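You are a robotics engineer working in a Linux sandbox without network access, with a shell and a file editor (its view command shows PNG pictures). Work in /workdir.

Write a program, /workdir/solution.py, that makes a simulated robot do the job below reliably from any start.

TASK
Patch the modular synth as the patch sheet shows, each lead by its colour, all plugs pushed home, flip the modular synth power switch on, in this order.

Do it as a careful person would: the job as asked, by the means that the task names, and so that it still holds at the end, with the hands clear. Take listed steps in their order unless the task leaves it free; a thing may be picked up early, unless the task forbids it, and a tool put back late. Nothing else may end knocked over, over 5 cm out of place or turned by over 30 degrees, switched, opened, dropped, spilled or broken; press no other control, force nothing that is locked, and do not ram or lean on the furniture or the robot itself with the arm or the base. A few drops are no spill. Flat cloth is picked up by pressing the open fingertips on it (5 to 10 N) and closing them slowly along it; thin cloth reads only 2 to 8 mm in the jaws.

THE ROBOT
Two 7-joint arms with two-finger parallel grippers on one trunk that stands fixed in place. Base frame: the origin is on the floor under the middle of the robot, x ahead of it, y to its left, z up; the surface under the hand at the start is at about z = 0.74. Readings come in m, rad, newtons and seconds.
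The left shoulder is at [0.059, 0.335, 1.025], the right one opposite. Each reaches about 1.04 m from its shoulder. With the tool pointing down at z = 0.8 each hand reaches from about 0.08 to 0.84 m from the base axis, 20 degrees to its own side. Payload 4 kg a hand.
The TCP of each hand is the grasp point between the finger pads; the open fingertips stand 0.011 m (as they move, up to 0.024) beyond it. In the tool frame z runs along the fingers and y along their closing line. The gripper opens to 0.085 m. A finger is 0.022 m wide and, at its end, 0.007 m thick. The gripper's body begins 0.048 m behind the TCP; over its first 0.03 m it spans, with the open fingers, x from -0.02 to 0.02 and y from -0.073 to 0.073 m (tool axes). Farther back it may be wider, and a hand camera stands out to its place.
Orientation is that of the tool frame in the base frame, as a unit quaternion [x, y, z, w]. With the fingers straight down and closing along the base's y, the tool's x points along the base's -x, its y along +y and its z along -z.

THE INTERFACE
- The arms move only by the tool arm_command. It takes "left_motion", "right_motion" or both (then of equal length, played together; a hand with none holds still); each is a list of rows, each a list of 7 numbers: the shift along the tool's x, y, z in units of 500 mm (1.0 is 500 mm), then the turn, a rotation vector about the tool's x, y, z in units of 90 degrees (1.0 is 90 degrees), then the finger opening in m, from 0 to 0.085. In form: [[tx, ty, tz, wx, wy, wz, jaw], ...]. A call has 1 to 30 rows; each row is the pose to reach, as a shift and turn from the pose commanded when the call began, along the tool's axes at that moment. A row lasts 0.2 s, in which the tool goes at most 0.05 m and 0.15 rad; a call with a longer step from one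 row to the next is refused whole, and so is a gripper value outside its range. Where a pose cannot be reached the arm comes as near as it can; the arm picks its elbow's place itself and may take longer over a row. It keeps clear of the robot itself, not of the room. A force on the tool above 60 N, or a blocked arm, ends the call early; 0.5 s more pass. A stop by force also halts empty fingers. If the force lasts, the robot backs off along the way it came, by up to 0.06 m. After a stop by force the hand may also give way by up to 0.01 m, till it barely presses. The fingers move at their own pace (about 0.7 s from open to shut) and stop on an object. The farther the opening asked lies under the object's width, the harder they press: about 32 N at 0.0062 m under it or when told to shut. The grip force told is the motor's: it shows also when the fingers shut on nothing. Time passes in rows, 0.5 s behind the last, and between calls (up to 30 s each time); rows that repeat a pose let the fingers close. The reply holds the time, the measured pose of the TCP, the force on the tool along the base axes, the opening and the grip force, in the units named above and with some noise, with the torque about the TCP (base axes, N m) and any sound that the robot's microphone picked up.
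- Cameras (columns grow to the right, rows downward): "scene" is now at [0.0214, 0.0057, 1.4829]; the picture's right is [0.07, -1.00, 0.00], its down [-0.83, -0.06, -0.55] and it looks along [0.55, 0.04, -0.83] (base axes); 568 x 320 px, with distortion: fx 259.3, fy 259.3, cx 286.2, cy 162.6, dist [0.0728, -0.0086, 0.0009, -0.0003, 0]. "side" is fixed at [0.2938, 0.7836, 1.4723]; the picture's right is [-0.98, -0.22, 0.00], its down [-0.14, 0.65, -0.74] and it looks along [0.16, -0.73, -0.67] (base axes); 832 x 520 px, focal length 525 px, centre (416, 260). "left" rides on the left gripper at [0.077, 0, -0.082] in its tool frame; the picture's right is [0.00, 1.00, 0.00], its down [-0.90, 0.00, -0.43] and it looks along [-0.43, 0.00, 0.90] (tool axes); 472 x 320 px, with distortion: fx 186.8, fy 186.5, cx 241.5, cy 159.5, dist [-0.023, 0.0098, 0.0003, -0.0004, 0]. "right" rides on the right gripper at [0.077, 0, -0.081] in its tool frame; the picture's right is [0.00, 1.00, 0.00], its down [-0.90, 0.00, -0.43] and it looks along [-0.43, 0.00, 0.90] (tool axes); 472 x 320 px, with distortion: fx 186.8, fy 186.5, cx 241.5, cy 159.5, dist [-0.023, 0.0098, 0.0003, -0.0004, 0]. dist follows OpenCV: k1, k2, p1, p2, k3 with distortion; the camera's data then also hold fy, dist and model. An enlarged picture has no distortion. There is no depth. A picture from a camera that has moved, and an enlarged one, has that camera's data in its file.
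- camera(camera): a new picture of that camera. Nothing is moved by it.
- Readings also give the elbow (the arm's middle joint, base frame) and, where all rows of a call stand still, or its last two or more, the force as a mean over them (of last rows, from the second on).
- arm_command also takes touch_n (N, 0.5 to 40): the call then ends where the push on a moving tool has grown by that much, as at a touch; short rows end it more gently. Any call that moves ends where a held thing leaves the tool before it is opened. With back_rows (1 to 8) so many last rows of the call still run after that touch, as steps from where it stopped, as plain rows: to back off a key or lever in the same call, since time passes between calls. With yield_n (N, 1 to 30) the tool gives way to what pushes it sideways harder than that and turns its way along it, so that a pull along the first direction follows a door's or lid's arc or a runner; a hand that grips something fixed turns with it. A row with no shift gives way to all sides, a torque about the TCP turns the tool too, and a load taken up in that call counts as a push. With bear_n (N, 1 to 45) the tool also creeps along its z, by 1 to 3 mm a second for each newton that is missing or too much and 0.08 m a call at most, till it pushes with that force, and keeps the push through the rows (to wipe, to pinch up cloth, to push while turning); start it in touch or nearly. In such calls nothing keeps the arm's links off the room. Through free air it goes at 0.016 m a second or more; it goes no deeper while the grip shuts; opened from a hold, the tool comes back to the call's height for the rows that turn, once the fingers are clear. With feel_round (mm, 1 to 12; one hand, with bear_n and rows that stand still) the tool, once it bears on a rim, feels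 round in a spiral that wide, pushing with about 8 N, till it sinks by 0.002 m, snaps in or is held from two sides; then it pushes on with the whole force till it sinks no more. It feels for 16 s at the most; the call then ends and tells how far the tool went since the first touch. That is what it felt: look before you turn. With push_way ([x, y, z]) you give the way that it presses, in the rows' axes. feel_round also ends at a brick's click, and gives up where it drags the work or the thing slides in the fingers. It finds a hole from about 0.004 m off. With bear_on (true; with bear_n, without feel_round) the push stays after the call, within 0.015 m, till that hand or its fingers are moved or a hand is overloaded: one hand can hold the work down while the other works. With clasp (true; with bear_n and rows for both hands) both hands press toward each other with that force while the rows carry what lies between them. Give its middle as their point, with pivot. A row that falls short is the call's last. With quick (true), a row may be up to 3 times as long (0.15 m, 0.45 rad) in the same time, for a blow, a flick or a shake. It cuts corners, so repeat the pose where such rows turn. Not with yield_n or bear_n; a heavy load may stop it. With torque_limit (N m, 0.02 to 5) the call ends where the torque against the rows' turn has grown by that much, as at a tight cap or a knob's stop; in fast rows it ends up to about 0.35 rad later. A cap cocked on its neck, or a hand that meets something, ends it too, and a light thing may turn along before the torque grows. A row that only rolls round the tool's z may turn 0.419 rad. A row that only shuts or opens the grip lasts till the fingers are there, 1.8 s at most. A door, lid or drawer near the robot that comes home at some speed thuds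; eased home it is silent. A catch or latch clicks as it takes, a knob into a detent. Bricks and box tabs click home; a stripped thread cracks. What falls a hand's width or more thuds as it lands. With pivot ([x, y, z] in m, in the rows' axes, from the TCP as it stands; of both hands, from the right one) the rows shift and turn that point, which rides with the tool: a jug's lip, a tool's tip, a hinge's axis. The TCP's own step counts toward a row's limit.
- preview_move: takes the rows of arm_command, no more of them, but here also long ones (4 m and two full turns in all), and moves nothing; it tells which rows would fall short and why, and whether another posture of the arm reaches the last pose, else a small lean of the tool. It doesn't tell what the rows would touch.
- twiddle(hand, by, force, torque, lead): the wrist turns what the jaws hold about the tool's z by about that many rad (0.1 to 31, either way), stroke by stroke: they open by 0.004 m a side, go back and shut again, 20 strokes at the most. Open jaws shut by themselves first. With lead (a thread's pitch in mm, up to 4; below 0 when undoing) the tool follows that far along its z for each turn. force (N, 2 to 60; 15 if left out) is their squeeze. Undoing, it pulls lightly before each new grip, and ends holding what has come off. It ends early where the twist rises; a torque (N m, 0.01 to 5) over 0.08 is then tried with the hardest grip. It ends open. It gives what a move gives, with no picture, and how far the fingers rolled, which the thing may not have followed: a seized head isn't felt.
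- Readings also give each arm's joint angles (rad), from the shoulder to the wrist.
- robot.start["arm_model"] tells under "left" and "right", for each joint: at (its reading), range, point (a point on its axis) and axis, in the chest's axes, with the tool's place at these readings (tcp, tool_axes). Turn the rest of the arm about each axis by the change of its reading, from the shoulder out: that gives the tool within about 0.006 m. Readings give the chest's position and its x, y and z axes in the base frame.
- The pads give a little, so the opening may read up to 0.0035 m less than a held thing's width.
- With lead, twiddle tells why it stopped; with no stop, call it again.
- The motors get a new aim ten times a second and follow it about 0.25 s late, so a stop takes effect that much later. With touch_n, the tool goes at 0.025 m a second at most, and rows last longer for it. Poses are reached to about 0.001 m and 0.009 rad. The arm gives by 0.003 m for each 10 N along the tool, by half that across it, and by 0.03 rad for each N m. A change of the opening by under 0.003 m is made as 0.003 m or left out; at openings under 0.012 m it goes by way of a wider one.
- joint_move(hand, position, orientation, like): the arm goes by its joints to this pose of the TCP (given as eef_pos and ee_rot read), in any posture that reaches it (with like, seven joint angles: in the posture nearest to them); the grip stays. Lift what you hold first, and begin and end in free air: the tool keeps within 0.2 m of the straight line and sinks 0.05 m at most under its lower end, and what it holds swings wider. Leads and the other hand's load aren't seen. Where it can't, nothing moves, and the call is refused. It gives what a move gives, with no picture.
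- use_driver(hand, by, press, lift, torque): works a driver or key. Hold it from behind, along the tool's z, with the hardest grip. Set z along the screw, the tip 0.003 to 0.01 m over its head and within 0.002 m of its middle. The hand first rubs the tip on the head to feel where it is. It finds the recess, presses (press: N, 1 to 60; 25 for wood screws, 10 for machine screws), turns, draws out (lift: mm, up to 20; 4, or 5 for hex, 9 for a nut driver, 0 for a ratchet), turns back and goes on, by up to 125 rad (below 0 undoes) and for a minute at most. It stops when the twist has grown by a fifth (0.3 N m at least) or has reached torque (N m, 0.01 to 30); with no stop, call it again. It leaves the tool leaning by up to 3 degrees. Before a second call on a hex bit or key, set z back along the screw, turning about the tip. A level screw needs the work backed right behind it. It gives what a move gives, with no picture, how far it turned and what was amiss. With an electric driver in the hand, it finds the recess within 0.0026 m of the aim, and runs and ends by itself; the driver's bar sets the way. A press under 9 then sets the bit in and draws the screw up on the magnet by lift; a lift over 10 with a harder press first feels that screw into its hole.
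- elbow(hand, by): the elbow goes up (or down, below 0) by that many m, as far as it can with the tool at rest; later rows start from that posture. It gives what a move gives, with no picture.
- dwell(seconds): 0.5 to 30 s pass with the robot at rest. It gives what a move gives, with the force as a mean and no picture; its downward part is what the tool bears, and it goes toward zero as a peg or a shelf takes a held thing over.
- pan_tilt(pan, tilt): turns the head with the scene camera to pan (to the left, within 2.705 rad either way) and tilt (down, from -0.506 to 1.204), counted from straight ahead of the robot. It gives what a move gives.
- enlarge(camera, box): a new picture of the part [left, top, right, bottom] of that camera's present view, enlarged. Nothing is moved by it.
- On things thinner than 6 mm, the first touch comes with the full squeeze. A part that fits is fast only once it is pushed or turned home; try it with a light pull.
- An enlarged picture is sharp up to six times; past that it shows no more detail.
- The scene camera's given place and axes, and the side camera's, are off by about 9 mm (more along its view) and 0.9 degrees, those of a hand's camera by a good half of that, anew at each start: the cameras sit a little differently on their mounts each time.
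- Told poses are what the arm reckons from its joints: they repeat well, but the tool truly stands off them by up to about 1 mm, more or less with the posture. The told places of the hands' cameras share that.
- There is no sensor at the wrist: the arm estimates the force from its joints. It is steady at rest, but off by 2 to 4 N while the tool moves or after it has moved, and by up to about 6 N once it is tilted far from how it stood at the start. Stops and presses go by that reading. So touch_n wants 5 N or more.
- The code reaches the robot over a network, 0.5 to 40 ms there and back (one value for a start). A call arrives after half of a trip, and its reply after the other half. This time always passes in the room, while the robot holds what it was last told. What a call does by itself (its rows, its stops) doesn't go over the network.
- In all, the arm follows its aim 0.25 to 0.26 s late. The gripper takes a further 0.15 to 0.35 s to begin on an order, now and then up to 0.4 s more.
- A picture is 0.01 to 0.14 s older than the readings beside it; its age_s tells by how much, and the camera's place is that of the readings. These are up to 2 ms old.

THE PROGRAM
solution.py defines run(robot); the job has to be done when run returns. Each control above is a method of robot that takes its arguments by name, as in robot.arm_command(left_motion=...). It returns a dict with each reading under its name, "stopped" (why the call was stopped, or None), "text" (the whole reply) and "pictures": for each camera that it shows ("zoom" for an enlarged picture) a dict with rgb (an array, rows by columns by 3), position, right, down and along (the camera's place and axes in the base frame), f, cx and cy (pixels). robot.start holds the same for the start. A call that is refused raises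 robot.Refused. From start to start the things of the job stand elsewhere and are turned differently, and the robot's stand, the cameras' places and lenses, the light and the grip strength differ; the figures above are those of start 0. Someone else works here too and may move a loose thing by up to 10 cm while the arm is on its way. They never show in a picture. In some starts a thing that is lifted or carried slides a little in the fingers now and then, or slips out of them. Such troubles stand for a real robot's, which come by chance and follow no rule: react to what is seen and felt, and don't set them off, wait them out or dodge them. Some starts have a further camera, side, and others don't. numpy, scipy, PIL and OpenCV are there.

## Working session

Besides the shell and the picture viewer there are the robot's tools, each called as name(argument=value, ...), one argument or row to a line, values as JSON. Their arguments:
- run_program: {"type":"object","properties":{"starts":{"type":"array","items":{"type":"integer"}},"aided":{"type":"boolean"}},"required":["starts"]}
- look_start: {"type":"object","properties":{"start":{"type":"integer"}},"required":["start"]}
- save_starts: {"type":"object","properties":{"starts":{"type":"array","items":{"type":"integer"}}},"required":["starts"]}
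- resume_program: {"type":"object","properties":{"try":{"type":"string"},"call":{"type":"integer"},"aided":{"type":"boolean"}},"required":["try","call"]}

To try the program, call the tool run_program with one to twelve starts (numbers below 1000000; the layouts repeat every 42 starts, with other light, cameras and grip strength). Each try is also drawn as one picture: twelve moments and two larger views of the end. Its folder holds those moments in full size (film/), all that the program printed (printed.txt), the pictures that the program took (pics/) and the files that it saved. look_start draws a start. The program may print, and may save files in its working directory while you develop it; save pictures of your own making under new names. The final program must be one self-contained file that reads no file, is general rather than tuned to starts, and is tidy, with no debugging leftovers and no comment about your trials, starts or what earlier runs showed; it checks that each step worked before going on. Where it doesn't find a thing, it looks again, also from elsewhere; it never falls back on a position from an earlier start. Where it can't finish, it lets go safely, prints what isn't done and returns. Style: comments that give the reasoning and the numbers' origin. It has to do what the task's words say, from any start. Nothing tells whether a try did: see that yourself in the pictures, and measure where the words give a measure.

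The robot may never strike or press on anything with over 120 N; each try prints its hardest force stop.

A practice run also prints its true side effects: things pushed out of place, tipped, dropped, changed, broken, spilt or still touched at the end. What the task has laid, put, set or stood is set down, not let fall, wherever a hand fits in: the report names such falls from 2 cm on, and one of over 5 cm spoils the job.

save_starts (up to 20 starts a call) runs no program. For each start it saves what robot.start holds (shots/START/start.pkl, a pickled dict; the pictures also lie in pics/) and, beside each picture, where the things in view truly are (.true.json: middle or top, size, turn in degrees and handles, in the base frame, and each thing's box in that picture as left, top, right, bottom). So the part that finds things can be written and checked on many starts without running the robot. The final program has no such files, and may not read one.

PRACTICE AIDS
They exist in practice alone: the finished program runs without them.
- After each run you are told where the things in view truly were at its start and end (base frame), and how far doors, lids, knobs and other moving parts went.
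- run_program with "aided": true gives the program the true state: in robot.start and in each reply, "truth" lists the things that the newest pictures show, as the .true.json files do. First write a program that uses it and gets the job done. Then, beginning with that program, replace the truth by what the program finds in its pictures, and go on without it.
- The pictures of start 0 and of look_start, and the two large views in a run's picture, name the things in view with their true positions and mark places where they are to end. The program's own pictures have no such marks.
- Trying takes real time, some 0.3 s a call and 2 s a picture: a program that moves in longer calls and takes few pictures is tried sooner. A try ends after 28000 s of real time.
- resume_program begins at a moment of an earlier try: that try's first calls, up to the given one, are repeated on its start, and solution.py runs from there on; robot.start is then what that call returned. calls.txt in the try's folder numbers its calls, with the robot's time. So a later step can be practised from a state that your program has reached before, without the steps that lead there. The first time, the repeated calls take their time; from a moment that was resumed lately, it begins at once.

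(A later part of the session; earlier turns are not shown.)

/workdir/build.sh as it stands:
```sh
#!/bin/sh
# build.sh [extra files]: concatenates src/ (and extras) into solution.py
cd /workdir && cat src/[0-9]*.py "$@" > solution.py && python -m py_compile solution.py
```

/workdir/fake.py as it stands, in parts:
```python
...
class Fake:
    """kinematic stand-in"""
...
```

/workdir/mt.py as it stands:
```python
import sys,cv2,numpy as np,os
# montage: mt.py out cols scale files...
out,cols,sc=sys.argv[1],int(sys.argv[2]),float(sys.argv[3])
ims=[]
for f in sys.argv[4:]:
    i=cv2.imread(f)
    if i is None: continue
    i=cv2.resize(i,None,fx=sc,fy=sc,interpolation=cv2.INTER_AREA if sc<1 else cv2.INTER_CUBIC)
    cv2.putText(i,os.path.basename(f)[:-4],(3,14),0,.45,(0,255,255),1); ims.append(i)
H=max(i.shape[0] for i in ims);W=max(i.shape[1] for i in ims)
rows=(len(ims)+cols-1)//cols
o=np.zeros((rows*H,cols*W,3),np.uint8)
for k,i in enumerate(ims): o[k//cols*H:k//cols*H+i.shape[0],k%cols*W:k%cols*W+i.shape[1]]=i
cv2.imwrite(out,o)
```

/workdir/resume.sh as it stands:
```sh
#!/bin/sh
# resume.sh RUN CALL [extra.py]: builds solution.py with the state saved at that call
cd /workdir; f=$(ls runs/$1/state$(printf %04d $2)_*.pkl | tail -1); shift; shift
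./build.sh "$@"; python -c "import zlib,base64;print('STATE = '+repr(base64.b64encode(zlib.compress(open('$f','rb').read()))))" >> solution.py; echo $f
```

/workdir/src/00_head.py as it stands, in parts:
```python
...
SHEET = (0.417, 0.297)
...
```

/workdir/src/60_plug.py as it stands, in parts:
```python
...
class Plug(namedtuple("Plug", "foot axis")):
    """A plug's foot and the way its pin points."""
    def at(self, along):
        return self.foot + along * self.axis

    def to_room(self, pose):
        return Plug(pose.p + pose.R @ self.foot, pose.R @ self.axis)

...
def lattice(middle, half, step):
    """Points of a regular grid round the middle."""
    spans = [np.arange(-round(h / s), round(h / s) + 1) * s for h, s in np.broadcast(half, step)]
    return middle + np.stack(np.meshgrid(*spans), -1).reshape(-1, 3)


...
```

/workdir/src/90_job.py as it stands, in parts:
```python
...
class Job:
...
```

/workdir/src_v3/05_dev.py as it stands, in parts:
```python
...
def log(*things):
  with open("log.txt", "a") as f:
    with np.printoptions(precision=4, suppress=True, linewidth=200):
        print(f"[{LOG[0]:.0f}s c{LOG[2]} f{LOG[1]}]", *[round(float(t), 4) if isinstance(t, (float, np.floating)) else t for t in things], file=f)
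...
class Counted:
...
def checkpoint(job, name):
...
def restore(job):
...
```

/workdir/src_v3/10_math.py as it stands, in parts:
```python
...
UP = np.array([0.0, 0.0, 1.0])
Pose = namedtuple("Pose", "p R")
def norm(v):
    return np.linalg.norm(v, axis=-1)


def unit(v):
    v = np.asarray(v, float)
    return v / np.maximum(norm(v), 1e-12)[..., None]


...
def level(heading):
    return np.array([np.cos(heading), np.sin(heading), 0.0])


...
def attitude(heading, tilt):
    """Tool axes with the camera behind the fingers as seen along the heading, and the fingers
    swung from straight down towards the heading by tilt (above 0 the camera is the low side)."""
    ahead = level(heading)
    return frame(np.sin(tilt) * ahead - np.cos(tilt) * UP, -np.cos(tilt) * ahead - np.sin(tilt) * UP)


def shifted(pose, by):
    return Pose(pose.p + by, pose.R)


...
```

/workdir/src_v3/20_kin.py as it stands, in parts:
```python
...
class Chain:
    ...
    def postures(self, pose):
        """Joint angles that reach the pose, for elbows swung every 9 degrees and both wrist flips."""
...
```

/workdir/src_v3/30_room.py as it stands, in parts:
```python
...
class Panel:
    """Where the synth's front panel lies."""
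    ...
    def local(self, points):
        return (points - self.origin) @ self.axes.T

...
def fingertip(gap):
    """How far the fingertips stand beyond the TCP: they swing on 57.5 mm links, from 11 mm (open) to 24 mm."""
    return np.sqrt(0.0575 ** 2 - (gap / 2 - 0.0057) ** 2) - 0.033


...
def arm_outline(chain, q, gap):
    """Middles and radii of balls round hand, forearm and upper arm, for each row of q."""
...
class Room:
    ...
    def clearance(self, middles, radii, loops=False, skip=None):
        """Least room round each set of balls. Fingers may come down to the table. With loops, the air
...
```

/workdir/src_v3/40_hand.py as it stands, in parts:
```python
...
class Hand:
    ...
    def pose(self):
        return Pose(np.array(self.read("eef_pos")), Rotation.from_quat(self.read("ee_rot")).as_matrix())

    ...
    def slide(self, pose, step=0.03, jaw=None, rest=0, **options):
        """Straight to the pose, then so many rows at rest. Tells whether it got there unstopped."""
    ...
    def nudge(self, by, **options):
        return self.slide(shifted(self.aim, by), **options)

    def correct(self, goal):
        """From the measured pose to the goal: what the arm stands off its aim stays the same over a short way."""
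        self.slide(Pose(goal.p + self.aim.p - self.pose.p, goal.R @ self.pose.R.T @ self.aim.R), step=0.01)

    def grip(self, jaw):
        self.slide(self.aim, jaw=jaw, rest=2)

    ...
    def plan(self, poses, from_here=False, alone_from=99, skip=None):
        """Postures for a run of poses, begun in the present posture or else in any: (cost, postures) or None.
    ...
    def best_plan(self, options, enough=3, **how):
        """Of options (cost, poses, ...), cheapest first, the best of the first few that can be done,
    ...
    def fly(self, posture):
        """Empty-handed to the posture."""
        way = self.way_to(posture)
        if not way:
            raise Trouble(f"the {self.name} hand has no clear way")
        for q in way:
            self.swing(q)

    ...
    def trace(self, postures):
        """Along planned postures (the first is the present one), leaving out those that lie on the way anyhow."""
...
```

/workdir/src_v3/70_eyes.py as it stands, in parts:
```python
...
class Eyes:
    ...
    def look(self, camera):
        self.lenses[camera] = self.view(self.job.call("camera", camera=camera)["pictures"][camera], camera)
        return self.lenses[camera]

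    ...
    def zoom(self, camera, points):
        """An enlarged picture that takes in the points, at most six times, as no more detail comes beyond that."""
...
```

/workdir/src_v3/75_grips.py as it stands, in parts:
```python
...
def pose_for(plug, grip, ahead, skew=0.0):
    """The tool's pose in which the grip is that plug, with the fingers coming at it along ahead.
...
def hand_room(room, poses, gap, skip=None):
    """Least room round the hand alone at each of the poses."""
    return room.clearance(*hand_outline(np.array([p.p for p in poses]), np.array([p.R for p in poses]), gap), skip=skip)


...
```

View /workdir/v/a.png

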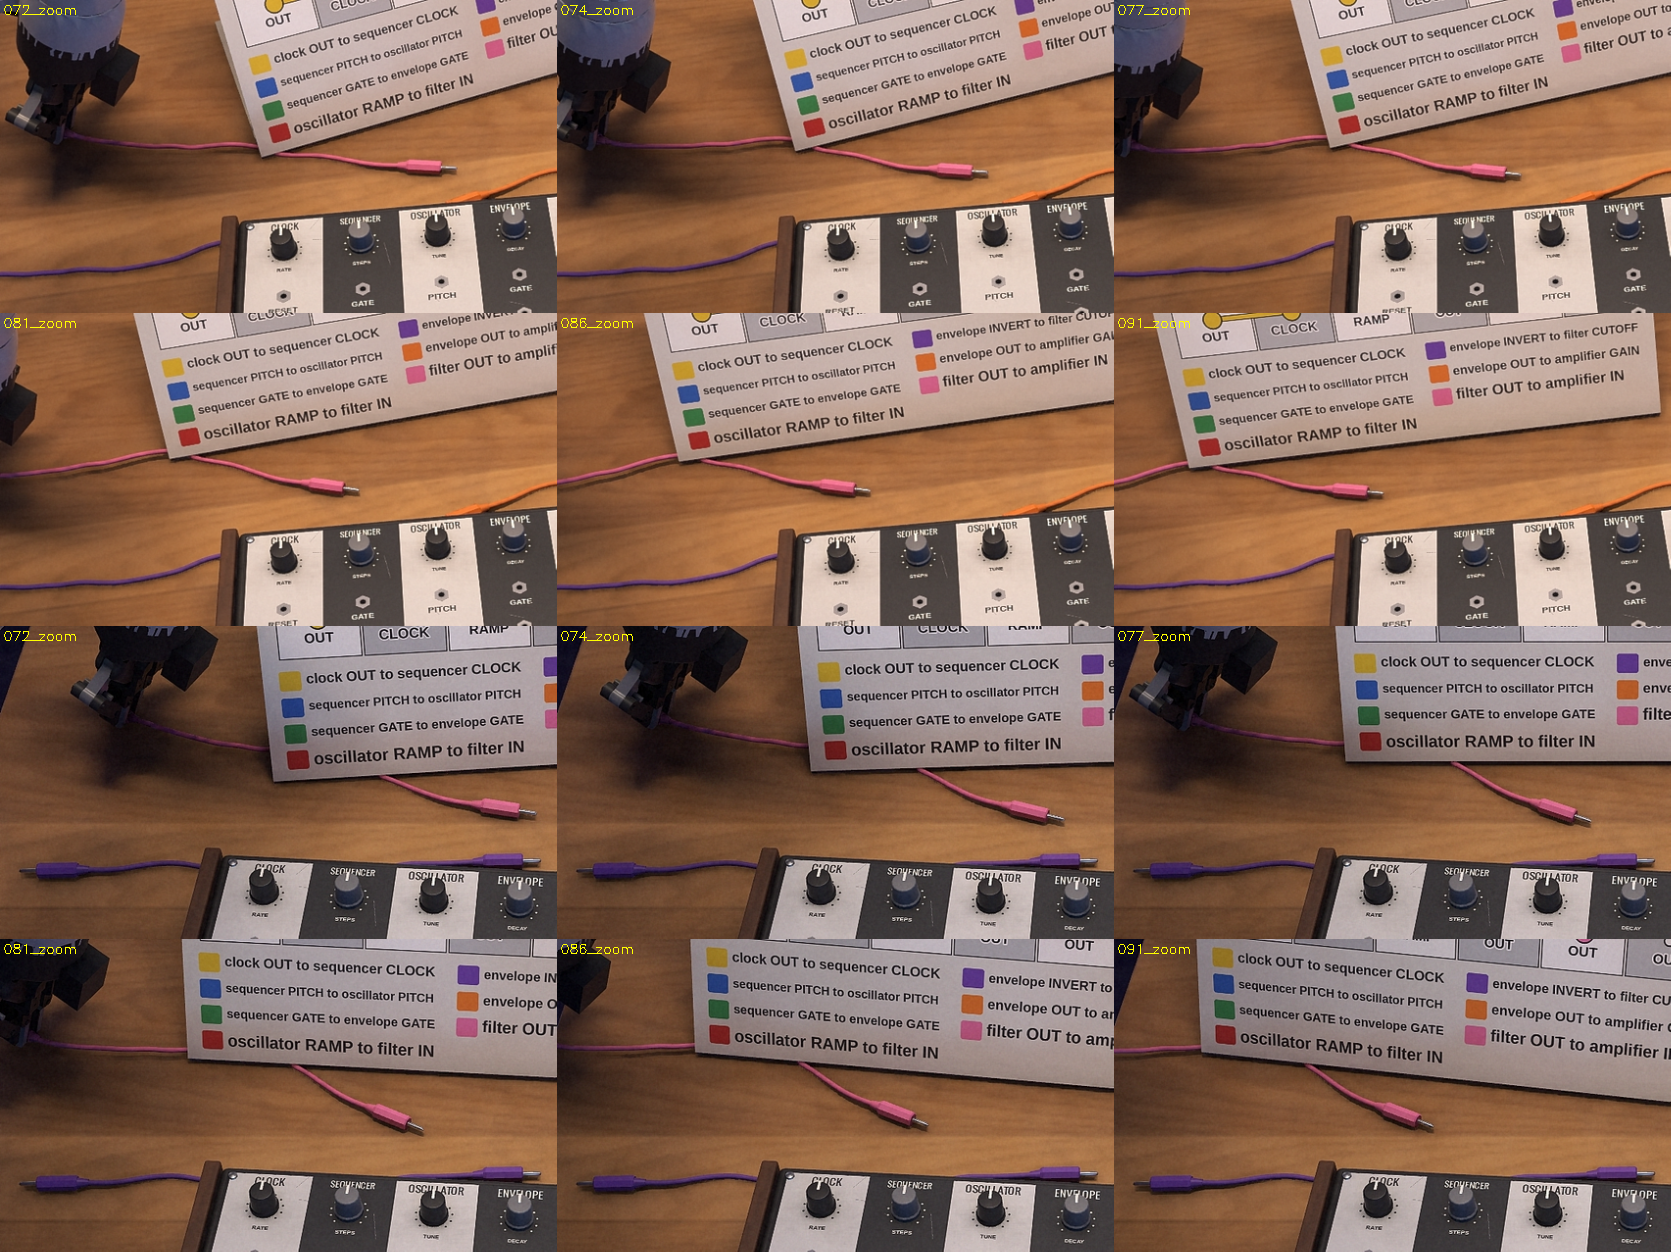

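```bash
cd /workdir && export OMP_NUM_THREADS=1; ls runs/025_start23/*.pkl; cat > x8.py <<'EOF'
def run(robot):
    robot = Counted(robot); job = Job(robot); restore(job)
    foot, axes = job.room.sheet; corner = foot - SHEET[0]/2*axes[0]
    h, r = job.hands["left"], job.hands["right"]
    back = np.arctan2(-axes[2,1],-axes[2,0]); opts=[]
    for off,turn,tilt,flip in itertools.product((0,.06),(0,.3,.6),(80,70),(0,1)):
        R = attitude(back+turn+np.pi*flip, np.radians(tilt)*(1-2*flip)); p = foot+SHEET[1]*axes[1]+off*axes[0]+.04*UP
        opts.append((off*10+turn+(80-tilt)/20,[Pose(p+.06*UP,R),Pose(p,R)],(off,turn,tilt,flip)))
    c,post,o=r.best_plan(opts); log("hold",c,o[2])
    r.fly(post[0]); r.grip(0); r.trace(post)
    job.eyes.look("scene"); job.eyes.look("right")
    r.nudge(-.05*UP,touch_n=6); log("touched",r.pose.p-o[1][1].p,r.force)
    r.slide(r.aim,rest=8,bear_n=20,bear_on=True,push_way=(-UP@r.aim.R).tolist()); log("bear",r.pose.p-o[1][1].p,r.force, job.reading["text"][-300:])
    job.eyes.look("scene")
    checkpoint(job,"held")
    box=lattice(corner+.02*axes[0],(.1,.2,.02),.02); f0=h.force
    for k in range(12):
        job.eyes.zoom("scene",box); log("pull",k,h.force,h.gap,r.force,r.pose.p)
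        if norm(h.force-f0)>18: break
        h.nudge(-(.01 if k<6 else .025)*axes[0],step=.005,rest=3)
    job.eyes.zoom("scene",box); job.eyes.look("scene")
EOF
./resume.sh 025_start23 57 x8.py
```

```text
runs/025_start23/state0038_prepared.pkl
runs/025_start23/state0057_gripped.pkl
runs/025_start23/state0057_gripped.pkl
```

resume_program(
  try="025_start23",
  call=57,
)

```text
start 23: the program ran to its end; ended at 123 s after 30 calls; force stops 0; side effects: ms pink a is still touched; ms sheet is still touched; picture: runs/026_start23/film.png
truly, at the start (base frame, m): yellow patch lead middle [0.345, 0.187, 0.743]; yellow plug middle [0.354, 0.361, 0.746], turned -7.0 degrees; yellow plug middle [0.337, 0.014, 0.746], turned -7.0 degrees; blue patch lead middle [0.372, -0.314, 0.744]; blue plug middle [0.315, -0.151, 0.746], turned -78.0 degrees; blue plug middle [0.429, -0.478, 0.746], turned 14.0 degrees; green patch lead middle [0.389, 0.202, 0.743]; green plug middle [0.4, 0.376, 0.746], turned -8.0 degrees; green plug middle [0.378, 0.028, 0.746], turned -7.0 degrees; red patch lead middle [0.362, -0.242, 0.743]; red plug middle [0.36, -0.07, 0.746], turned 1.0 degrees; red plug middle [0.365, -0.414, 0.746], turned 4.0 degrees; purple patch lead middle [0.645, 0.165, 0.743]; purple plug middle [0.641, 0.338, 0.746], turned -2.0 degrees; purple plug middle [0.65, -0.01, 0.746], turned -3.0 degrees; orange patch lead middle [0.623, -0.303, 0.743]
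truly, at the end (base frame, m): yellow patch lead middle [0.345, 0.187, 0.743]; yellow plug middle [0.354, 0.361, 0.746], turned -7.0 degrees; yellow plug middle [0.337, 0.014, 0.746], turned -7.0 degrees; blue patch lead middle [0.372, -0.314, 0.744]; blue plug middle [0.315, -0.151, 0.746], turned -78.0 degrees; blue plug middle [0.429, -0.478, 0.746], turned 14.0 degrees; green patch lead middle [0.389, 0.202, 0.743]; green plug middle [0.4, 0.376, 0.746], turned -8.0 degrees; green plug middle [0.378, 0.028, 0.746], turned -7.0 degrees; red patch lead middle [0.362, -0.242, 0.743]; red plug middle [0.36, -0.07, 0.746], turned 1.0 degrees; red plug middle [0.365, -0.414, 0.746], turned 4.0 degrees; purple patch lead middle [0.645, 0.165, 0.743]; purple plug middle [0.641, 0.338, 0.746], turned -2.0 degrees; purple plug middle [0.65, -0.01, 0.746], turned -3.0 degrees; orange patch lead middle [0.623, -0.303, 0.743]
```

```bash
cd /workdir && cut -c1-330 runs/026_start23/log.txt; F="$(ls runs/026_start23/pics/*zoom.png | sed -n '1p;3p;5p;7p;9p;11p;13p') $(ls runs/026_start23/pics/*scene.png | tail -2)"; python mt.py v/a.png 3 0.98 $F
```

```text
[0s c57 f0] hold 0.522 (0, 0, 80, 1)
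[105s c64 f0] touched [ 0.0001 -0.0002 -0.0321] [-0.4 -0.4  0.5]
[107s c65 f0] bear [ 0.0008 -0.0002 -0.0324] [-3.9 -1.1 18.1] ngles: [0.407, 1.007, -0.182, 1.234, -0.698, -0.707, 0.663]
right_elbow: [0.388, -0.1949, 1.2502]
right joints allow a turn about the tool's z of: [5.76, -6.283]
chest position: [-0.0009, 0.0, 1.025]
chest axes: [[1.0, 0.0, 0.0007], [0.0, 1.0, 0.0], [-0.0007, 0.0, 1.0]]
head pan, tilt: [0.002, 0.88]
[107s c67 f0] pull 0 [-2.  -0.2 -1.6] 0.0112 [-3.9 -1.1 18.1] [ 0.8927 -0.0164  1.0182]
[109s c69 f0] pull 1 [-2.9 -3.4 -1.1] 0.0112 [-1.8  0.4 19.2] [ 0.8928 -0.0153  1.0178]
[110s c71 f0] pull 2 [-3.  -5.3 -2.4] 0.0112 [ 0.1  1.4 19.5] [ 0.8932 -0.0144  1.0176]
[112s c73 f0] pull 3 [-3.2 -6.3 -1.5] 0.0112 [ 2.   2.2 19. ] [ 0.8932 -0.013   1.0178]
[113s c75 f0] pull 4 [-3.3 -8.7 -0.3] 0.0112 [ 2.5  3.5 19.8] [ 0.8933 -0.012   1.0179]
[115s c77 f0] pull 5 [-3.4 -9.4 -2.2] 0.0112 [ 2.   4.7 19.9] [ 0.8929 -0.0109  1.018 ]
[116s c79 f0] pull 6 [ -3.2 -10.9  -1.9] 0.0112 [ 3.   4.  20.1] [ 0.8929 -0.0101  1.0179]
[118s c81 f0] pull 7 [-2.  -9.9 -1.7] 0.0112 [ 2.9  6.2 19.3] [ 0.8923 -0.0081  1.0179]
[121s c83 f0] pull 8 [ -0.2 -16.   -2.4] 0.0112 [ 2.2  8.9 18.2] [ 0.8916 -0.0055  1.018 ]
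[123s c85 f0] pull 9 [  0.2 -18.4  -1.9] 0.0112 [ 0.6 12.2 19.8] [ 0.8912 -0.0023  1.0176]
```

View /workdir/v/a.png

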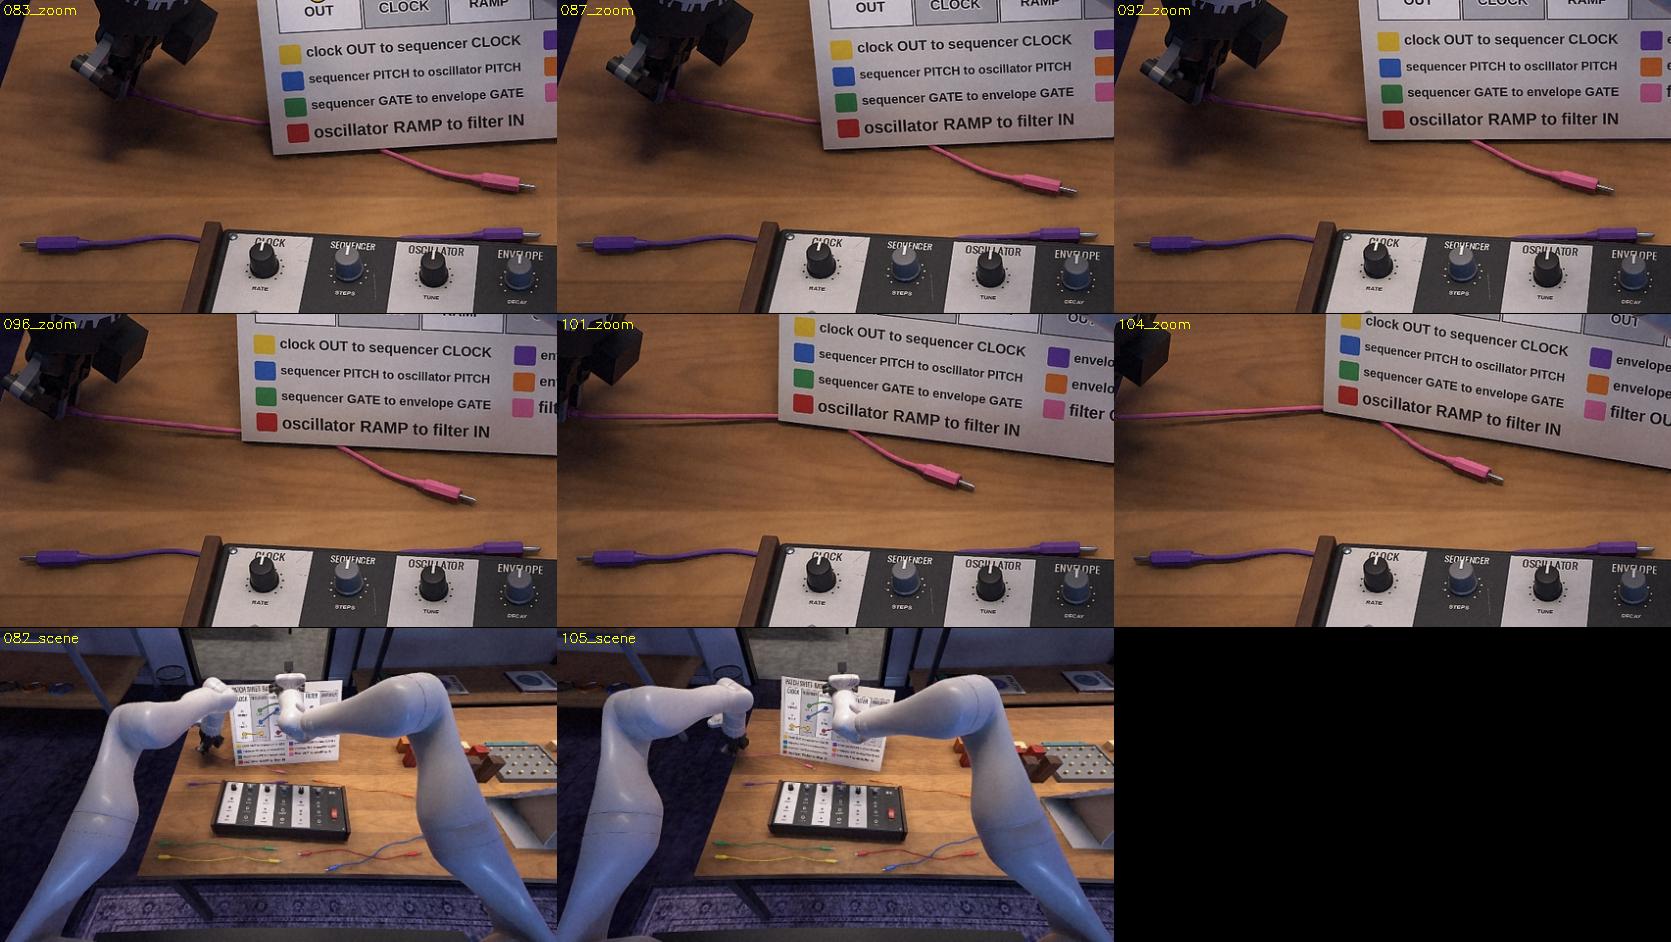

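```bash
cd /workdir && export OMP_NUM_THREADS=1; cat > x8.py <<'EOF'
def run(robot):
    robot = Counted(robot); job = Job(robot); restore(job)
    foot, axes = job.room.sheet; corner = foot - SHEET[0]/2*axes[0]; front=unit(axes[2]*[1,1,0])
    h, r = job.hands["left"], job.hands["right"]
    back = np.arctan2(-axes[2,1],-axes[2,0]); opts=[]
    for off,turn,tilt,flip in itertools.product((.03,),(0,.3,.6),(80,70),(0,1)):
        R = attitude(back+turn+np.pi*flip, np.radians(tilt)*(1-2*flip)); p = foot+SHEET[1]*axes[1]+off*axes[0]+.04*UP
        opts.append((off*10+turn+(80-tilt)/20,[Pose(p+.06*UP,R),Pose(p,R)],(off,turn,tilt,flip)))
    c,post,o=r.best_plan(opts); log("hold",c,o[2])
    r.fly(post[0]); r.grip(0); r.trace(post)
    r.nudge(-.05*UP,touch_n=6); log("touched",r.pose.p-o[1][1].p,r.force)
    r.slide(r.aim,rest=8,bear_n=38,bear_on=True,push_way=(-UP@r.aim.R).tolist()); log("bear",r.pose.p-o[1][1].p,r.force)
    checkpoint(job,"held")
    plug=h.held.to_room(h.pose); way=level(np.arctan2(-axes[0,1],-axes[0,0])+np.radians(35))
    L=norm((plug.foot-corner)[:2]); goal=Plug(corner*[1,1,0]+[0,0,plug.foot[2]+.006]+(L-.005)*way,way)
    box=lattice(corner+.02*axes[0],(.1,.2,.02),.02); f0=h.force
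    job.eyes.zoom("scene",box)
    pl=h.plan([pose_for(goal,h.held,-UP)],from_here=True); log(pl and pl[0]); h.trace(pl[1])
    for k in range(14):
        job.eyes.zoom("scene",box); log("pull",k,h.force,h.gap,r.force,r.pose.p)
        if norm(h.force-f0)>24: break
        h.nudge((.01 if k<8 else .02)*way,step=.005,rest=3)
    job.eyes.zoom("scene",box); job.eyes.look("scene")
EOF
./resume.sh 025_start23 57 x8.py
```

```text
runs/025_start23/state0057_gripped.pkl
```

resume_program(
  try="025_start23",
  call=57,
)

```text
start 23: the program ran to its end; ended at 139 s after 39 calls; force stops 0; side effects: ms pink a is still touched; ms sheet is still touched; picture: runs/027_start23/film.png
truly, at the start (base frame, m): yellow patch lead middle [0.345, 0.187, 0.743]; yellow plug middle [0.354, 0.361, 0.746], turned -7.0 degrees; yellow plug middle [0.337, 0.014, 0.746], turned -7.0 degrees; blue patch lead middle [0.372, -0.314, 0.744]; blue plug middle [0.315, -0.151, 0.746], turned -78.0 degrees; blue plug middle [0.429, -0.478, 0.746], turned 14.0 degrees; green patch lead middle [0.389, 0.202, 0.743]; green plug middle [0.4, 0.376, 0.746], turned -8.0 degrees; green plug middle [0.378, 0.028, 0.746], turned -7.0 degrees; red patch lead middle [0.362, -0.242, 0.743]; red plug middle [0.36, -0.07, 0.746], turned 1.0 degrees; red plug middle [0.365, -0.414, 0.746], turned 4.0 degrees; purple patch lead middle [0.645, 0.165, 0.743]; purple plug middle [0.641, 0.338, 0.746], turned -2.0 degrees; purple plug middle [0.65, -0.01, 0.746], turned -3.0 degrees; orange patch lead middle [0.623, -0.303, 0.743]
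truly, at the end (base frame, m): yellow patch lead middle [0.345, 0.187, 0.743]; yellow plug middle [0.354, 0.361, 0.746], turned -7.0 degrees; yellow plug middle [0.337, 0.014, 0.746], turned -7.0 degrees; blue patch lead middle [0.372, -0.314, 0.744]; blue plug middle [0.315, -0.151, 0.746], turned -78.0 degrees; blue plug middle [0.429, -0.478, 0.746], turned 14.0 degrees; green patch lead middle [0.389, 0.202, 0.743]; green plug middle [0.4, 0.376, 0.746], turned -8.0 degrees; green plug middle [0.378, 0.028, 0.746], turned -7.0 degrees; red patch lead middle [0.362, -0.242, 0.743]; red plug middle [0.36, -0.07, 0.746], turned 1.0 degrees; red plug middle [0.365, -0.414, 0.746], turned 4.0 degrees; purple patch lead middle [0.601, 0.226, 0.743]; purple plug middle [0.587, 0.4, 0.747], turned 34.0 degrees; purple plug middle [0.619, 0.053, 0.746], turned 1.0 degrees; orange patch lead middle [0.623, -0.303, 0.743]
```

```bash
cd /workdir && cut -c1-130 runs/027_start23/log.txt; F="$(ls runs/027_start23/pics/*zoom.png | sed -n '1p;2p;4p;6p;8p;10p;12p;14p;16p')"; python mt.py v/a.png 3 0.8 $F
```

```text
[0s c57 f0] hold 0.8428 (0.03, 0, 80, 1)
[105s c62 f0] touched [-0.     -0.0003 -0.0321] [0.7 0.8 1.7]
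[108s c63 f0] STOPPED stopped in row 9 (right hand): the arm was blocked; the commanded pose is now the measured one
[108s c63 f0] bear [ 0.0023 -0.0001 -0.0333] [ 0.2 -0.5 -0.1]
[108s c64 f0] 0.7439
[112s c67 f0] pull 0 [ 0.6 -0.7 -1.3] 0.0112 [ 1.  -0.2 -0.4] [ 0.8968 -0.0463  1.0164]
[114s c69 f0] pull 1 [-1.  -0.9 -0.7] 0.0112 [ 1.5 -0.1 -1.7] [ 0.897  -0.0462  1.0166]
[116s c71 f0] pull 2 [-1.5 -1.1 -0.7] 0.0112 [ 1.5 -0.1 -1.7] [ 0.8971 -0.0463  1.0166]
[118s c73 f0] pull 3 [ 0.1  0.4 -1.5] 0.0112 [ 1.   0.  -1.1] [ 0.897  -0.0462  1.0169]
[119s c75 f0] pull 4 [-0.2 -1.1 -1.3] 0.0112 [1.3 0.3 0.5] [ 0.8969 -0.0464  1.0175]
[121s c77 f0] pull 5 [-0.2 -2.2 -1.3] 0.0112 [0.5 1.8 1.6] [ 0.8968 -0.0457  1.0174]
[123s c79 f0] pull 6 [-0.4 -2.  -1.8] 0.0112 [-0.4  1.5  0.4] [ 0.8969 -0.0461  1.0175]
[125s c81 f0] pull 7 [ 0.1 -2.  -1.6] 0.0112 [-1.   1.2  1.4] [ 0.8967 -0.0458  1.0176]
[126s c83 f0] pull 8 [ 0.9 -2.9 -2.2] 0.0112 [-0.9  2.1  1.2] [ 0.8968 -0.0459  1.0177]
[128s c85 f0] pull 9 [ 0.8 -1.  -1.8] 0.0112 [-0.9  1.3  2.5] [ 0.897  -0.0469  1.0181]
[131s c87 f0] pull 10 [ 0.3 -1.5 -1.1] 0.0112 [ 0.4 -1.   1. ] [ 0.8969 -0.0463  1.0171]
[133s c89 f0] pull 11 [ 0.1 -2.  -1.4] 0.0112 [ 0.8 -0.6  0.9] [ 0.8969 -0.0461  1.0172]
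[135s c91 f0] pull 12 [ 0.4 -3.  -1.7] 0.0112 [ 2.3 -0.3  3. ] [ 0.8969 -0.0462  1.0173]
[137s c93 f0] pull 13 [ 0.8 -1.6 -2.1] 0.0112 [-1.4  0.1  1. ] [ 0.8966 -0.0461  1.0172]
```

View /workdir/v/a.png

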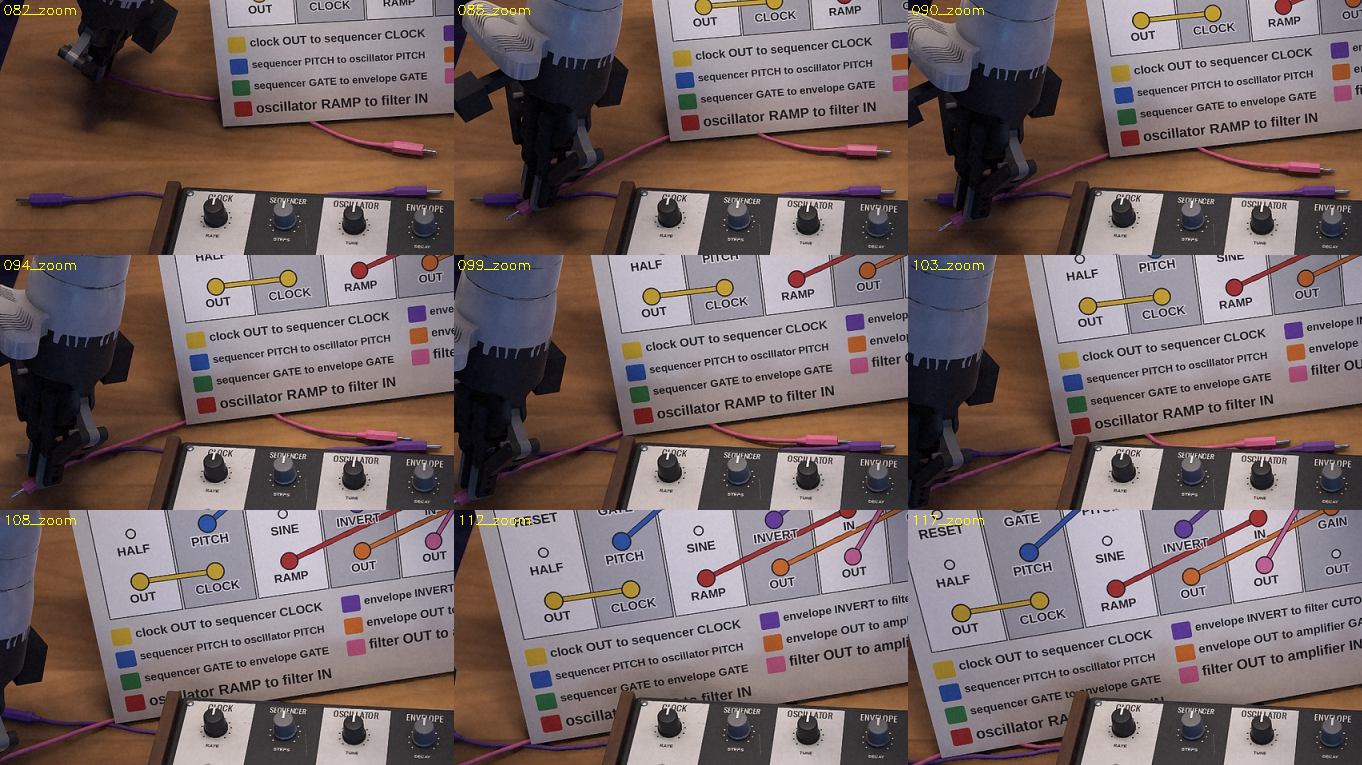

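```bash
cd /workdir && sed -i 's/bear_n=38/bear_n=24/; s/product((.03,)/product((.07,)/; s/np.radians(35)/np.radians(27)/' x8.py && ./resume.sh 025_start23 57 x8.py
```

```text
runs/025_start23/state0057_gripped.pkl
```

resume_program(
  try="025_start23",
  call=57,
)

```text
start 23: the program ran to its end; ended at 136 s after 38 calls; force stops 0; side effects: ms pink a is still touched; ms sheet is still touched; picture: runs/028_start23/film.png
truly, at the start (base frame, m): yellow patch lead middle [0.345, 0.187, 0.743]; yellow plug middle [0.354, 0.361, 0.746], turned -7.0 degrees; yellow plug middle [0.337, 0.014, 0.746], turned -7.0 degrees; blue patch lead middle [0.372, -0.314, 0.744]; blue plug middle [0.315, -0.151, 0.746], turned -78.0 degrees; blue plug middle [0.429, -0.478, 0.746], turned 14.0 degrees; green patch lead middle [0.389, 0.202, 0.743]; green plug middle [0.4, 0.376, 0.746], turned -8.0 degrees; green plug middle [0.378, 0.028, 0.746], turned -7.0 degrees; red patch lead middle [0.362, -0.242, 0.743]; red plug middle [0.36, -0.07, 0.746], turned 1.0 degrees; red plug middle [0.365, -0.414, 0.746], turned 4.0 degrees; purple patch lead middle [0.645, 0.165, 0.743]; purple plug middle [0.641, 0.338, 0.746], turned -2.0 degrees; purple plug middle [0.65, -0.01, 0.746], turned -3.0 degrees; orange patch lead middle [0.623, -0.303, 0.743]
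truly, at the end (base frame, m): yellow patch lead middle [0.345, 0.187, 0.743]; yellow plug middle [0.354, 0.361, 0.746], turned -7.0 degrees; yellow plug middle [0.337, 0.014, 0.746], turned -7.0 degrees; blue patch lead middle [0.372, -0.314, 0.744]; blue plug middle [0.315, -0.151, 0.746], turned -78.0 degrees; blue plug middle [0.429, -0.478, 0.746], turned 14.0 degrees; green patch lead middle [0.389, 0.202, 0.743]; green plug middle [0.4, 0.376, 0.746], turned -8.0 degrees; green plug middle [0.378, 0.028, 0.746], turned -7.0 degrees; red patch lead middle [0.362, -0.242, 0.743]; red plug middle [0.36, -0.07, 0.746], turned 1.0 degrees; red plug middle [0.365, -0.414, 0.746], turned 4.0 degrees; purple patch lead middle [0.64, 0.165, 0.743]; purple plug middle [0.641, 0.338, 0.746], turned 1.0 degrees; purple plug middle [0.649, -0.008, 0.746], turned 7.0 degrees; orange patch lead middle [0.623, -0.303, 0.743]
```

```bash
cd /workdir && cut -c1-130 runs/028_start23/log.txt; F="$(ls runs/028_start23/pics/*zoom.png | sed -n '1p;2p;4p;6p;8p;10p;12p;14p;16p')"; python mt.py v/a.png 3 0.8 $F
```

```text
[0s c57 f0] hold 1.2657 (0.07, 0, 80, 1)
[105s c62 f0] touched [ 0.      0.     -0.0322] [ 0.7 -1.6  1.6]
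[108s c63 f0] bear [ 0.      0.     -0.0327] [-5.5 -2.1 22.7]
[108s c64 f0] 0.6736
[111s c66 f0] pull 0 [  6.  -10.3  -3.2] 0.0112 [-3.8 -1.3 23.7] [ 0.8991 -0.086   1.0179]
[112s c68 f0] pull 1 [  8.1 -11.   -4.2] 0.0112 [-3.1  3.4 23. ] [ 0.8975 -0.0804  1.0185]
[114s c70 f0] pull 2 [  4.8 -11.8  -2.7] 0.0112 [-4.6  6.2 22.5] [ 0.8967 -0.0777  1.0187]
[116s c72 f0] pull 3 [  6.6 -12.   -2.3] 0.0112 [-4.6  6.7 22.5] [ 0.8966 -0.0774  1.0187]
[117s c74 f0] pull 4 [  8.  -12.5  -1.8] 0.0112 [-4.6  6.8 22.6] [ 0.8966 -0.0772  1.019 ]
[119s c76 f0] pull 5 [  9.3 -16.6  -3.3] 0.0112 [-3.5  8.8 23.5] [ 0.8964 -0.0751  1.019 ]
[120s c78 f0] pull 6 [ 11.2 -18.4  -2.4] 0.0112 [-5.5 10.9 22.8] [ 0.895  -0.0722  1.0193]
[122s c80 f0] pull 7 [  9.2 -17.8  -3.3] 0.0112 [-4.5 12.7 23.1] [ 0.8945 -0.0699  1.0199]
[123s c82 f0] pull 8 [ 10.9 -17.8  -0.9] 0.0112 [-3.6 12.4 23.4] [ 0.8945 -0.0696  1.0201]
[126s c84 f0] pull 9 [ 4.2 -7.1  1.7] 0.0112 [ 0.4 10.5 22.2] [ 0.8978 -0.0745  1.016 ]
[128s c86 f0] pull 10 [ 1.8 -5.   3.2] 0.0112 [ 2.6  3.8 11.5] [ 0.8994 -0.0827  0.991 ]
[130s c88 f0] pull 11 [ 4.1 -8.1  6.2] 0.0112 [-2.   6.1  8. ] [ 0.8959 -0.0795  0.9838]
[132s c90 f0] pull 12 [  8.  -14.5   8.5] 0.0112 [-5.2  6.9  9.9] [ 0.8945 -0.0778  0.9851]
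[134s c92 f0] pull 13 [  7.7 -14.3   8.2] 0.0112 [-4.2  6.  10.7] [ 0.8945 -0.0764  0.9864]
```

View /workdir/v/a.png

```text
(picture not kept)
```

```bash
cd /workdir && export OMP_NUM_THREADS=1; cat > t40.py <<'EOF'
from fake import *
# which blocker poses can the right hand reach at the stand's left corner?
for s in (3,8,19,23,38):
    l=[l for l in open(f'runs/024_start{s}/log.txt')]
    import re
    N=lambda t:[float(x) for x in re.findall(r'-?\d+\.\d*(?:e[-+]?\d+)?',t)]
    c=N([x for x in l if 'corner' in x][0]); corner=np.array(c[:3]); along=np.array(c[3:6]); p=N([x for x in l if 'calibrated' in x][0])
    F=Fake(s); j=Job(F); j.room.panel=Panel(p[:3],p[3]); back=np.arctan2(along[0],-along[1]); out=[]
    for name in('right',):
      h=j.hands[name]
      for turn in(0,10,20,30,40):
        ok=[]
        for tilt in (75,65,55,45,35,25):
            R=attitude(back+np.radians(turn)+np.pi,-np.radians(tilt)); tip=corner*[1,1,0]-.014*along+[0,0,j.room.table+.025]+.012*level(back)
            P=Pose(tip-R[:,2]*fingertip(0),R); q=h.chain.postures(P)
            if len(q) and (j.room.clearance(*arm_outline(h.chain,q,0))>0.003).any(): ok.append(tilt)
        out.append((turn,ok))
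    print(s,corner,j.room.panel.local(corner),out)
EOF
python t40.py
```

```text
3 [0.8085 0.2125 0.7544] [-0.2442  0.3102 -0.0476] [(0, []), (10, [65]), (20, [65, 55]), (30, [65, 55, 45]), (40, [65, 55, 45])]
8 [0.7159 0.1022 0.754 ] [-0.1468  0.1952 -0.0473] [(0, [35, 25]), (10, [35, 25]), (20, [45, 35, 25]), (30, [55, 45, 35, 25]), (40, [65, 55, 45, 35, 25])]
19 [ 0.6498 -0.0102  0.7545] [-0.0238  0.2521 -0.0464] [(0, [55, 45, 35, 25]), (10, [55, 45, 35, 25]), (20, [55, 45, 35, 25]), (30, [65, 55, 45, 35, 25]), (40, [65, 55, 45, 35, 25])]
23 [0.7242 0.1783 0.7535] [-0.1425  0.2043 -0.0475] [(0, [35]), (10, [35, 25]), (20, [45, 35, 25]), (30, [55, 45, 35, 25]), (40, [55, 45, 35, 25])]
38 [0.6977 0.3125 0.7557] [-0.1892  0.2284 -0.0475] [(0, []), (10, [55, 45]), (20, [55, 45]), (30, [55, 45]), (40, [65, 55, 45, 35])]
```

```bash
cd /workdir && cat > x9.py <<'EOF'
def run(robot):
    robot = Counted(robot); job = Job(robot); restore(job)
    foot, axes = job.room.sheet; corner = foot - SHEET[0]/2*axes[0]; front=unit(axes[2]*[1,1,0])
    h, r = job.hands["left"], job.hands["right"]
    back = np.arctan2(-axes[2,1],-axes[2,0]); opts=[]; sheet=job.room.sheet
    edge = corner + (job.room.table+.036-corner[2])/axes[1,2]*axes[1]
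    for turn,tilt in itertools.product((10,20,30,40),(45,55,35,65)):
        R=attitude(back+np.radians(turn)+np.pi,-np.radians(tilt)); P=Pose(edge-.014*axes[0]-R[:,2]*(fingertip(0)-.012),R)
        if hand_room(job.room,[shifted(P,-.05*R[:,2])],0)[0]>0:
            opts.append((turn/10+abs(tilt-45)/20,[shifted(P,-.09*R[:,2]+.03*UP),shifted(P,-.05*R[:,2]),P],(turn,tilt)))
    job.room.sheet=None
    c,post,o=r.best_plan(opts); log("hold",c,o[2]); job.room.sheet=sheet
    r.fly(post[0]); r.grip(0); r.slide(o[1][1]); r.slide(o[1][2],step=.015); at=r.pose
    job.eyes.look("right")
    checkpoint(job,"held")
    plug=h.held.to_room(h.pose); way=-axes[0]
    L=norm((plug.foot-corner)[:2]); goal=Plug(corner*[1,1,0]+[0,0,plug.foot[2]]+(L-.01)*way-.004*front,way)
    box=lattice(corner+.02*axes[0],(.1,.2,.02),.02); f0=h.force
    job.eyes.zoom("scene",box)
    h.slide(shifted(h.aim,goal.foot-plug.foot),step=.01)
    for k in range(16):
        job.eyes.zoom("scene",box); log("pull",k,h.force,h.gap,r.force,(r.pose.p-at.p)*1e3)
        if norm(h.force-f0)>26: break
        h.nudge(.012*way,step=.004,rest=1)
        if k%2: r.correct(at)
    job.eyes.zoom("scene",box); job.eyes.look("scene"); job.eyes.look("right")
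EOF
./resume.sh 025_start23 57 x9.py
```

```text
runs/025_start23/state0057_gripped.pkl
```

resume_program(
  try="025_start23",
  call=57,
)

```text
start 23: the program ran to its end; ended at 135 s after 52 calls; force stops 0; side effects: ms pink a is still touched; ms sheet is still touched; picture: runs/029_start23/film.png
truly, at the start (base frame, m): yellow patch lead middle [0.345, 0.187, 0.743]; yellow plug middle [0.354, 0.361, 0.746], turned -7.0 degrees; yellow plug middle [0.337, 0.014, 0.746], turned -7.0 degrees; blue patch lead middle [0.372, -0.314, 0.744]; blue plug middle [0.315, -0.151, 0.746], turned -78.0 degrees; blue plug middle [0.429, -0.478, 0.746], turned 14.0 degrees; green patch lead middle [0.389, 0.202, 0.743]; green plug middle [0.4, 0.376, 0.746], turned -8.0 degrees; green plug middle [0.378, 0.028, 0.746], turned -7.0 degrees; red patch lead middle [0.362, -0.242, 0.743]; red plug middle [0.36, -0.07, 0.746], turned 1.0 degrees; red plug middle [0.365, -0.414, 0.746], turned 4.0 degrees; purple patch lead middle [0.645, 0.165, 0.743]; purple plug middle [0.641, 0.338, 0.746], turned -2.0 degrees; purple plug middle [0.65, -0.01, 0.746], turned -3.0 degrees; orange patch lead middle [0.623, -0.303, 0.743]
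truly, at the end (base frame, m): yellow patch lead middle [0.345, 0.187, 0.743]; yellow plug middle [0.354, 0.361, 0.746], turned -7.0 degrees; yellow plug middle [0.337, 0.014, 0.746], turned -7.0 degrees; blue patch lead middle [0.372, -0.314, 0.744]; blue plug middle [0.315, -0.151, 0.746], turned -78.0 degrees; blue plug middle [0.429, -0.478, 0.746], turned 14.0 degrees; green patch lead middle [0.389, 0.202, 0.743]; green plug middle [0.4, 0.376, 0.746], turned -8.0 degrees; green plug middle [0.378, 0.028, 0.746], turned -7.0 degrees; red patch lead middle [0.362, -0.242, 0.743]; red plug middle [0.36, -0.07, 0.746], turned 1.0 degrees; red plug middle [0.365, -0.414, 0.746], turned 4.0 degrees; purple patch lead middle [0.645, 0.165, 0.743]; purple plug middle [0.641, 0.338, 0.746], turned -2.0 degrees; purple plug middle [0.65, -0.01, 0.746], turned -3.0 degrees; orange patch lead middle [0.623, -0.303, 0.743]
```

```bash
cd /workdir && R=$(ls -d runs/*_start23 | tail -1); echo $R; cut -c1-130 $R/log.txt; F="$(ls $R/pics/*zoom.png | sed -n '1p;4p;6p;8p;10p;12p;15p;18p') $(ls $R/pics/*right.png | tail -1)"; python mt.py v/a.png 3 0.8 $F
```

```text
runs/029_start23
[0s c57 f0] hold 3.3133 (20, 55)
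[107s c67 f0] pull 0 [-0.3 -1.1 -0.2] 0.0112 [-0.3 -0.3  1. ] [-0.6  0.8  0.7]
[109s c69 f0] pull 1 [-1.1 -2.1 -1.9] 0.0112 [ 1.2 -0.2 -0.6] [-0.2  0.2 -0.1]
[111s c72 f0] pull 2 [-1.3 -1.2 -1.1] 0.0112 [ 1.1 -0.9 -0.3] [-0.2  0.2  0.1]
[112s c74 f0] pull 3 [-0.3 -1.5 -2. ] 0.0112 [ 1.2 -1.3  0. ] [-0.2  0.2  0.1]
[114s c77 f0] pull 4 [-1.6 -1.7 -0.5] 0.0112 [ 1.7 -1.7  0. ] [-0.2  0.2  0.1]
[116s c79 f0] pull 5 [-0.2 -1.2 -1.3] 0.0112 [ 0.6 -1.1  0.5] [-0.2 -0.2  0.8]
[118s c82 f0] pull 6 [-0.9 -1.6  0.1] 0.0112 [ 0.1 -1.2  0.6] [-0.1 -0.3  0.5]
[119s c84 f0] pull 7 [-0.6 -2.2 -1.9] 0.0112 [-0.3  0.3 -0.4] [-0.2 -0.4 -0.6]
[121s c87 f0] pull 8 [-0.3 -2.1 -1.7] 0.0112 [0.5 0.9 0.3] [-0.2 -0.5 -0.2]
[122s c89 f0] pull 9 [-1.5 -2.1 -1.9] 0.0112 [-0.1  0.6  0. ] [ 0.4  0.4 -0.1]
[125s c92 f0] pull 10 [-1.7 -1.5 -1.4] 0.0112 [-0.4  0.2  0.1] [ 0.   0.2 -0.2]
[126s c94 f0] pull 11 [-0.5 -2.1 -1.5] 0.0112 [-0.3  0.6 -0.6] [-0.4  0.4  0. ]
[128s c97 f0] pull 12 [-1.5 -1.2 -0.7] 0.0112 [-0.5 -1.2 -1.3] [-0.3  0.  -0.1]
[129s c99 f0] pull 13 [-1.2 -2.4 -1.1] 0.0112 [-0.6 -1.6 -1.3] [-0.4  0.2  0.1]
[131s c102 f0] pull 14 [-1.  -2.3 -1.7] 0.0112 [ 0.2 -0.5 -1. ] [0.2 0.3 0.4]
[133s c104 f0] pull 15 [-0.8 -0.1 -1.7] 0.0112 [ 1.4  0.5 -0.6] [ 0.7 -0.1  0.2]
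```

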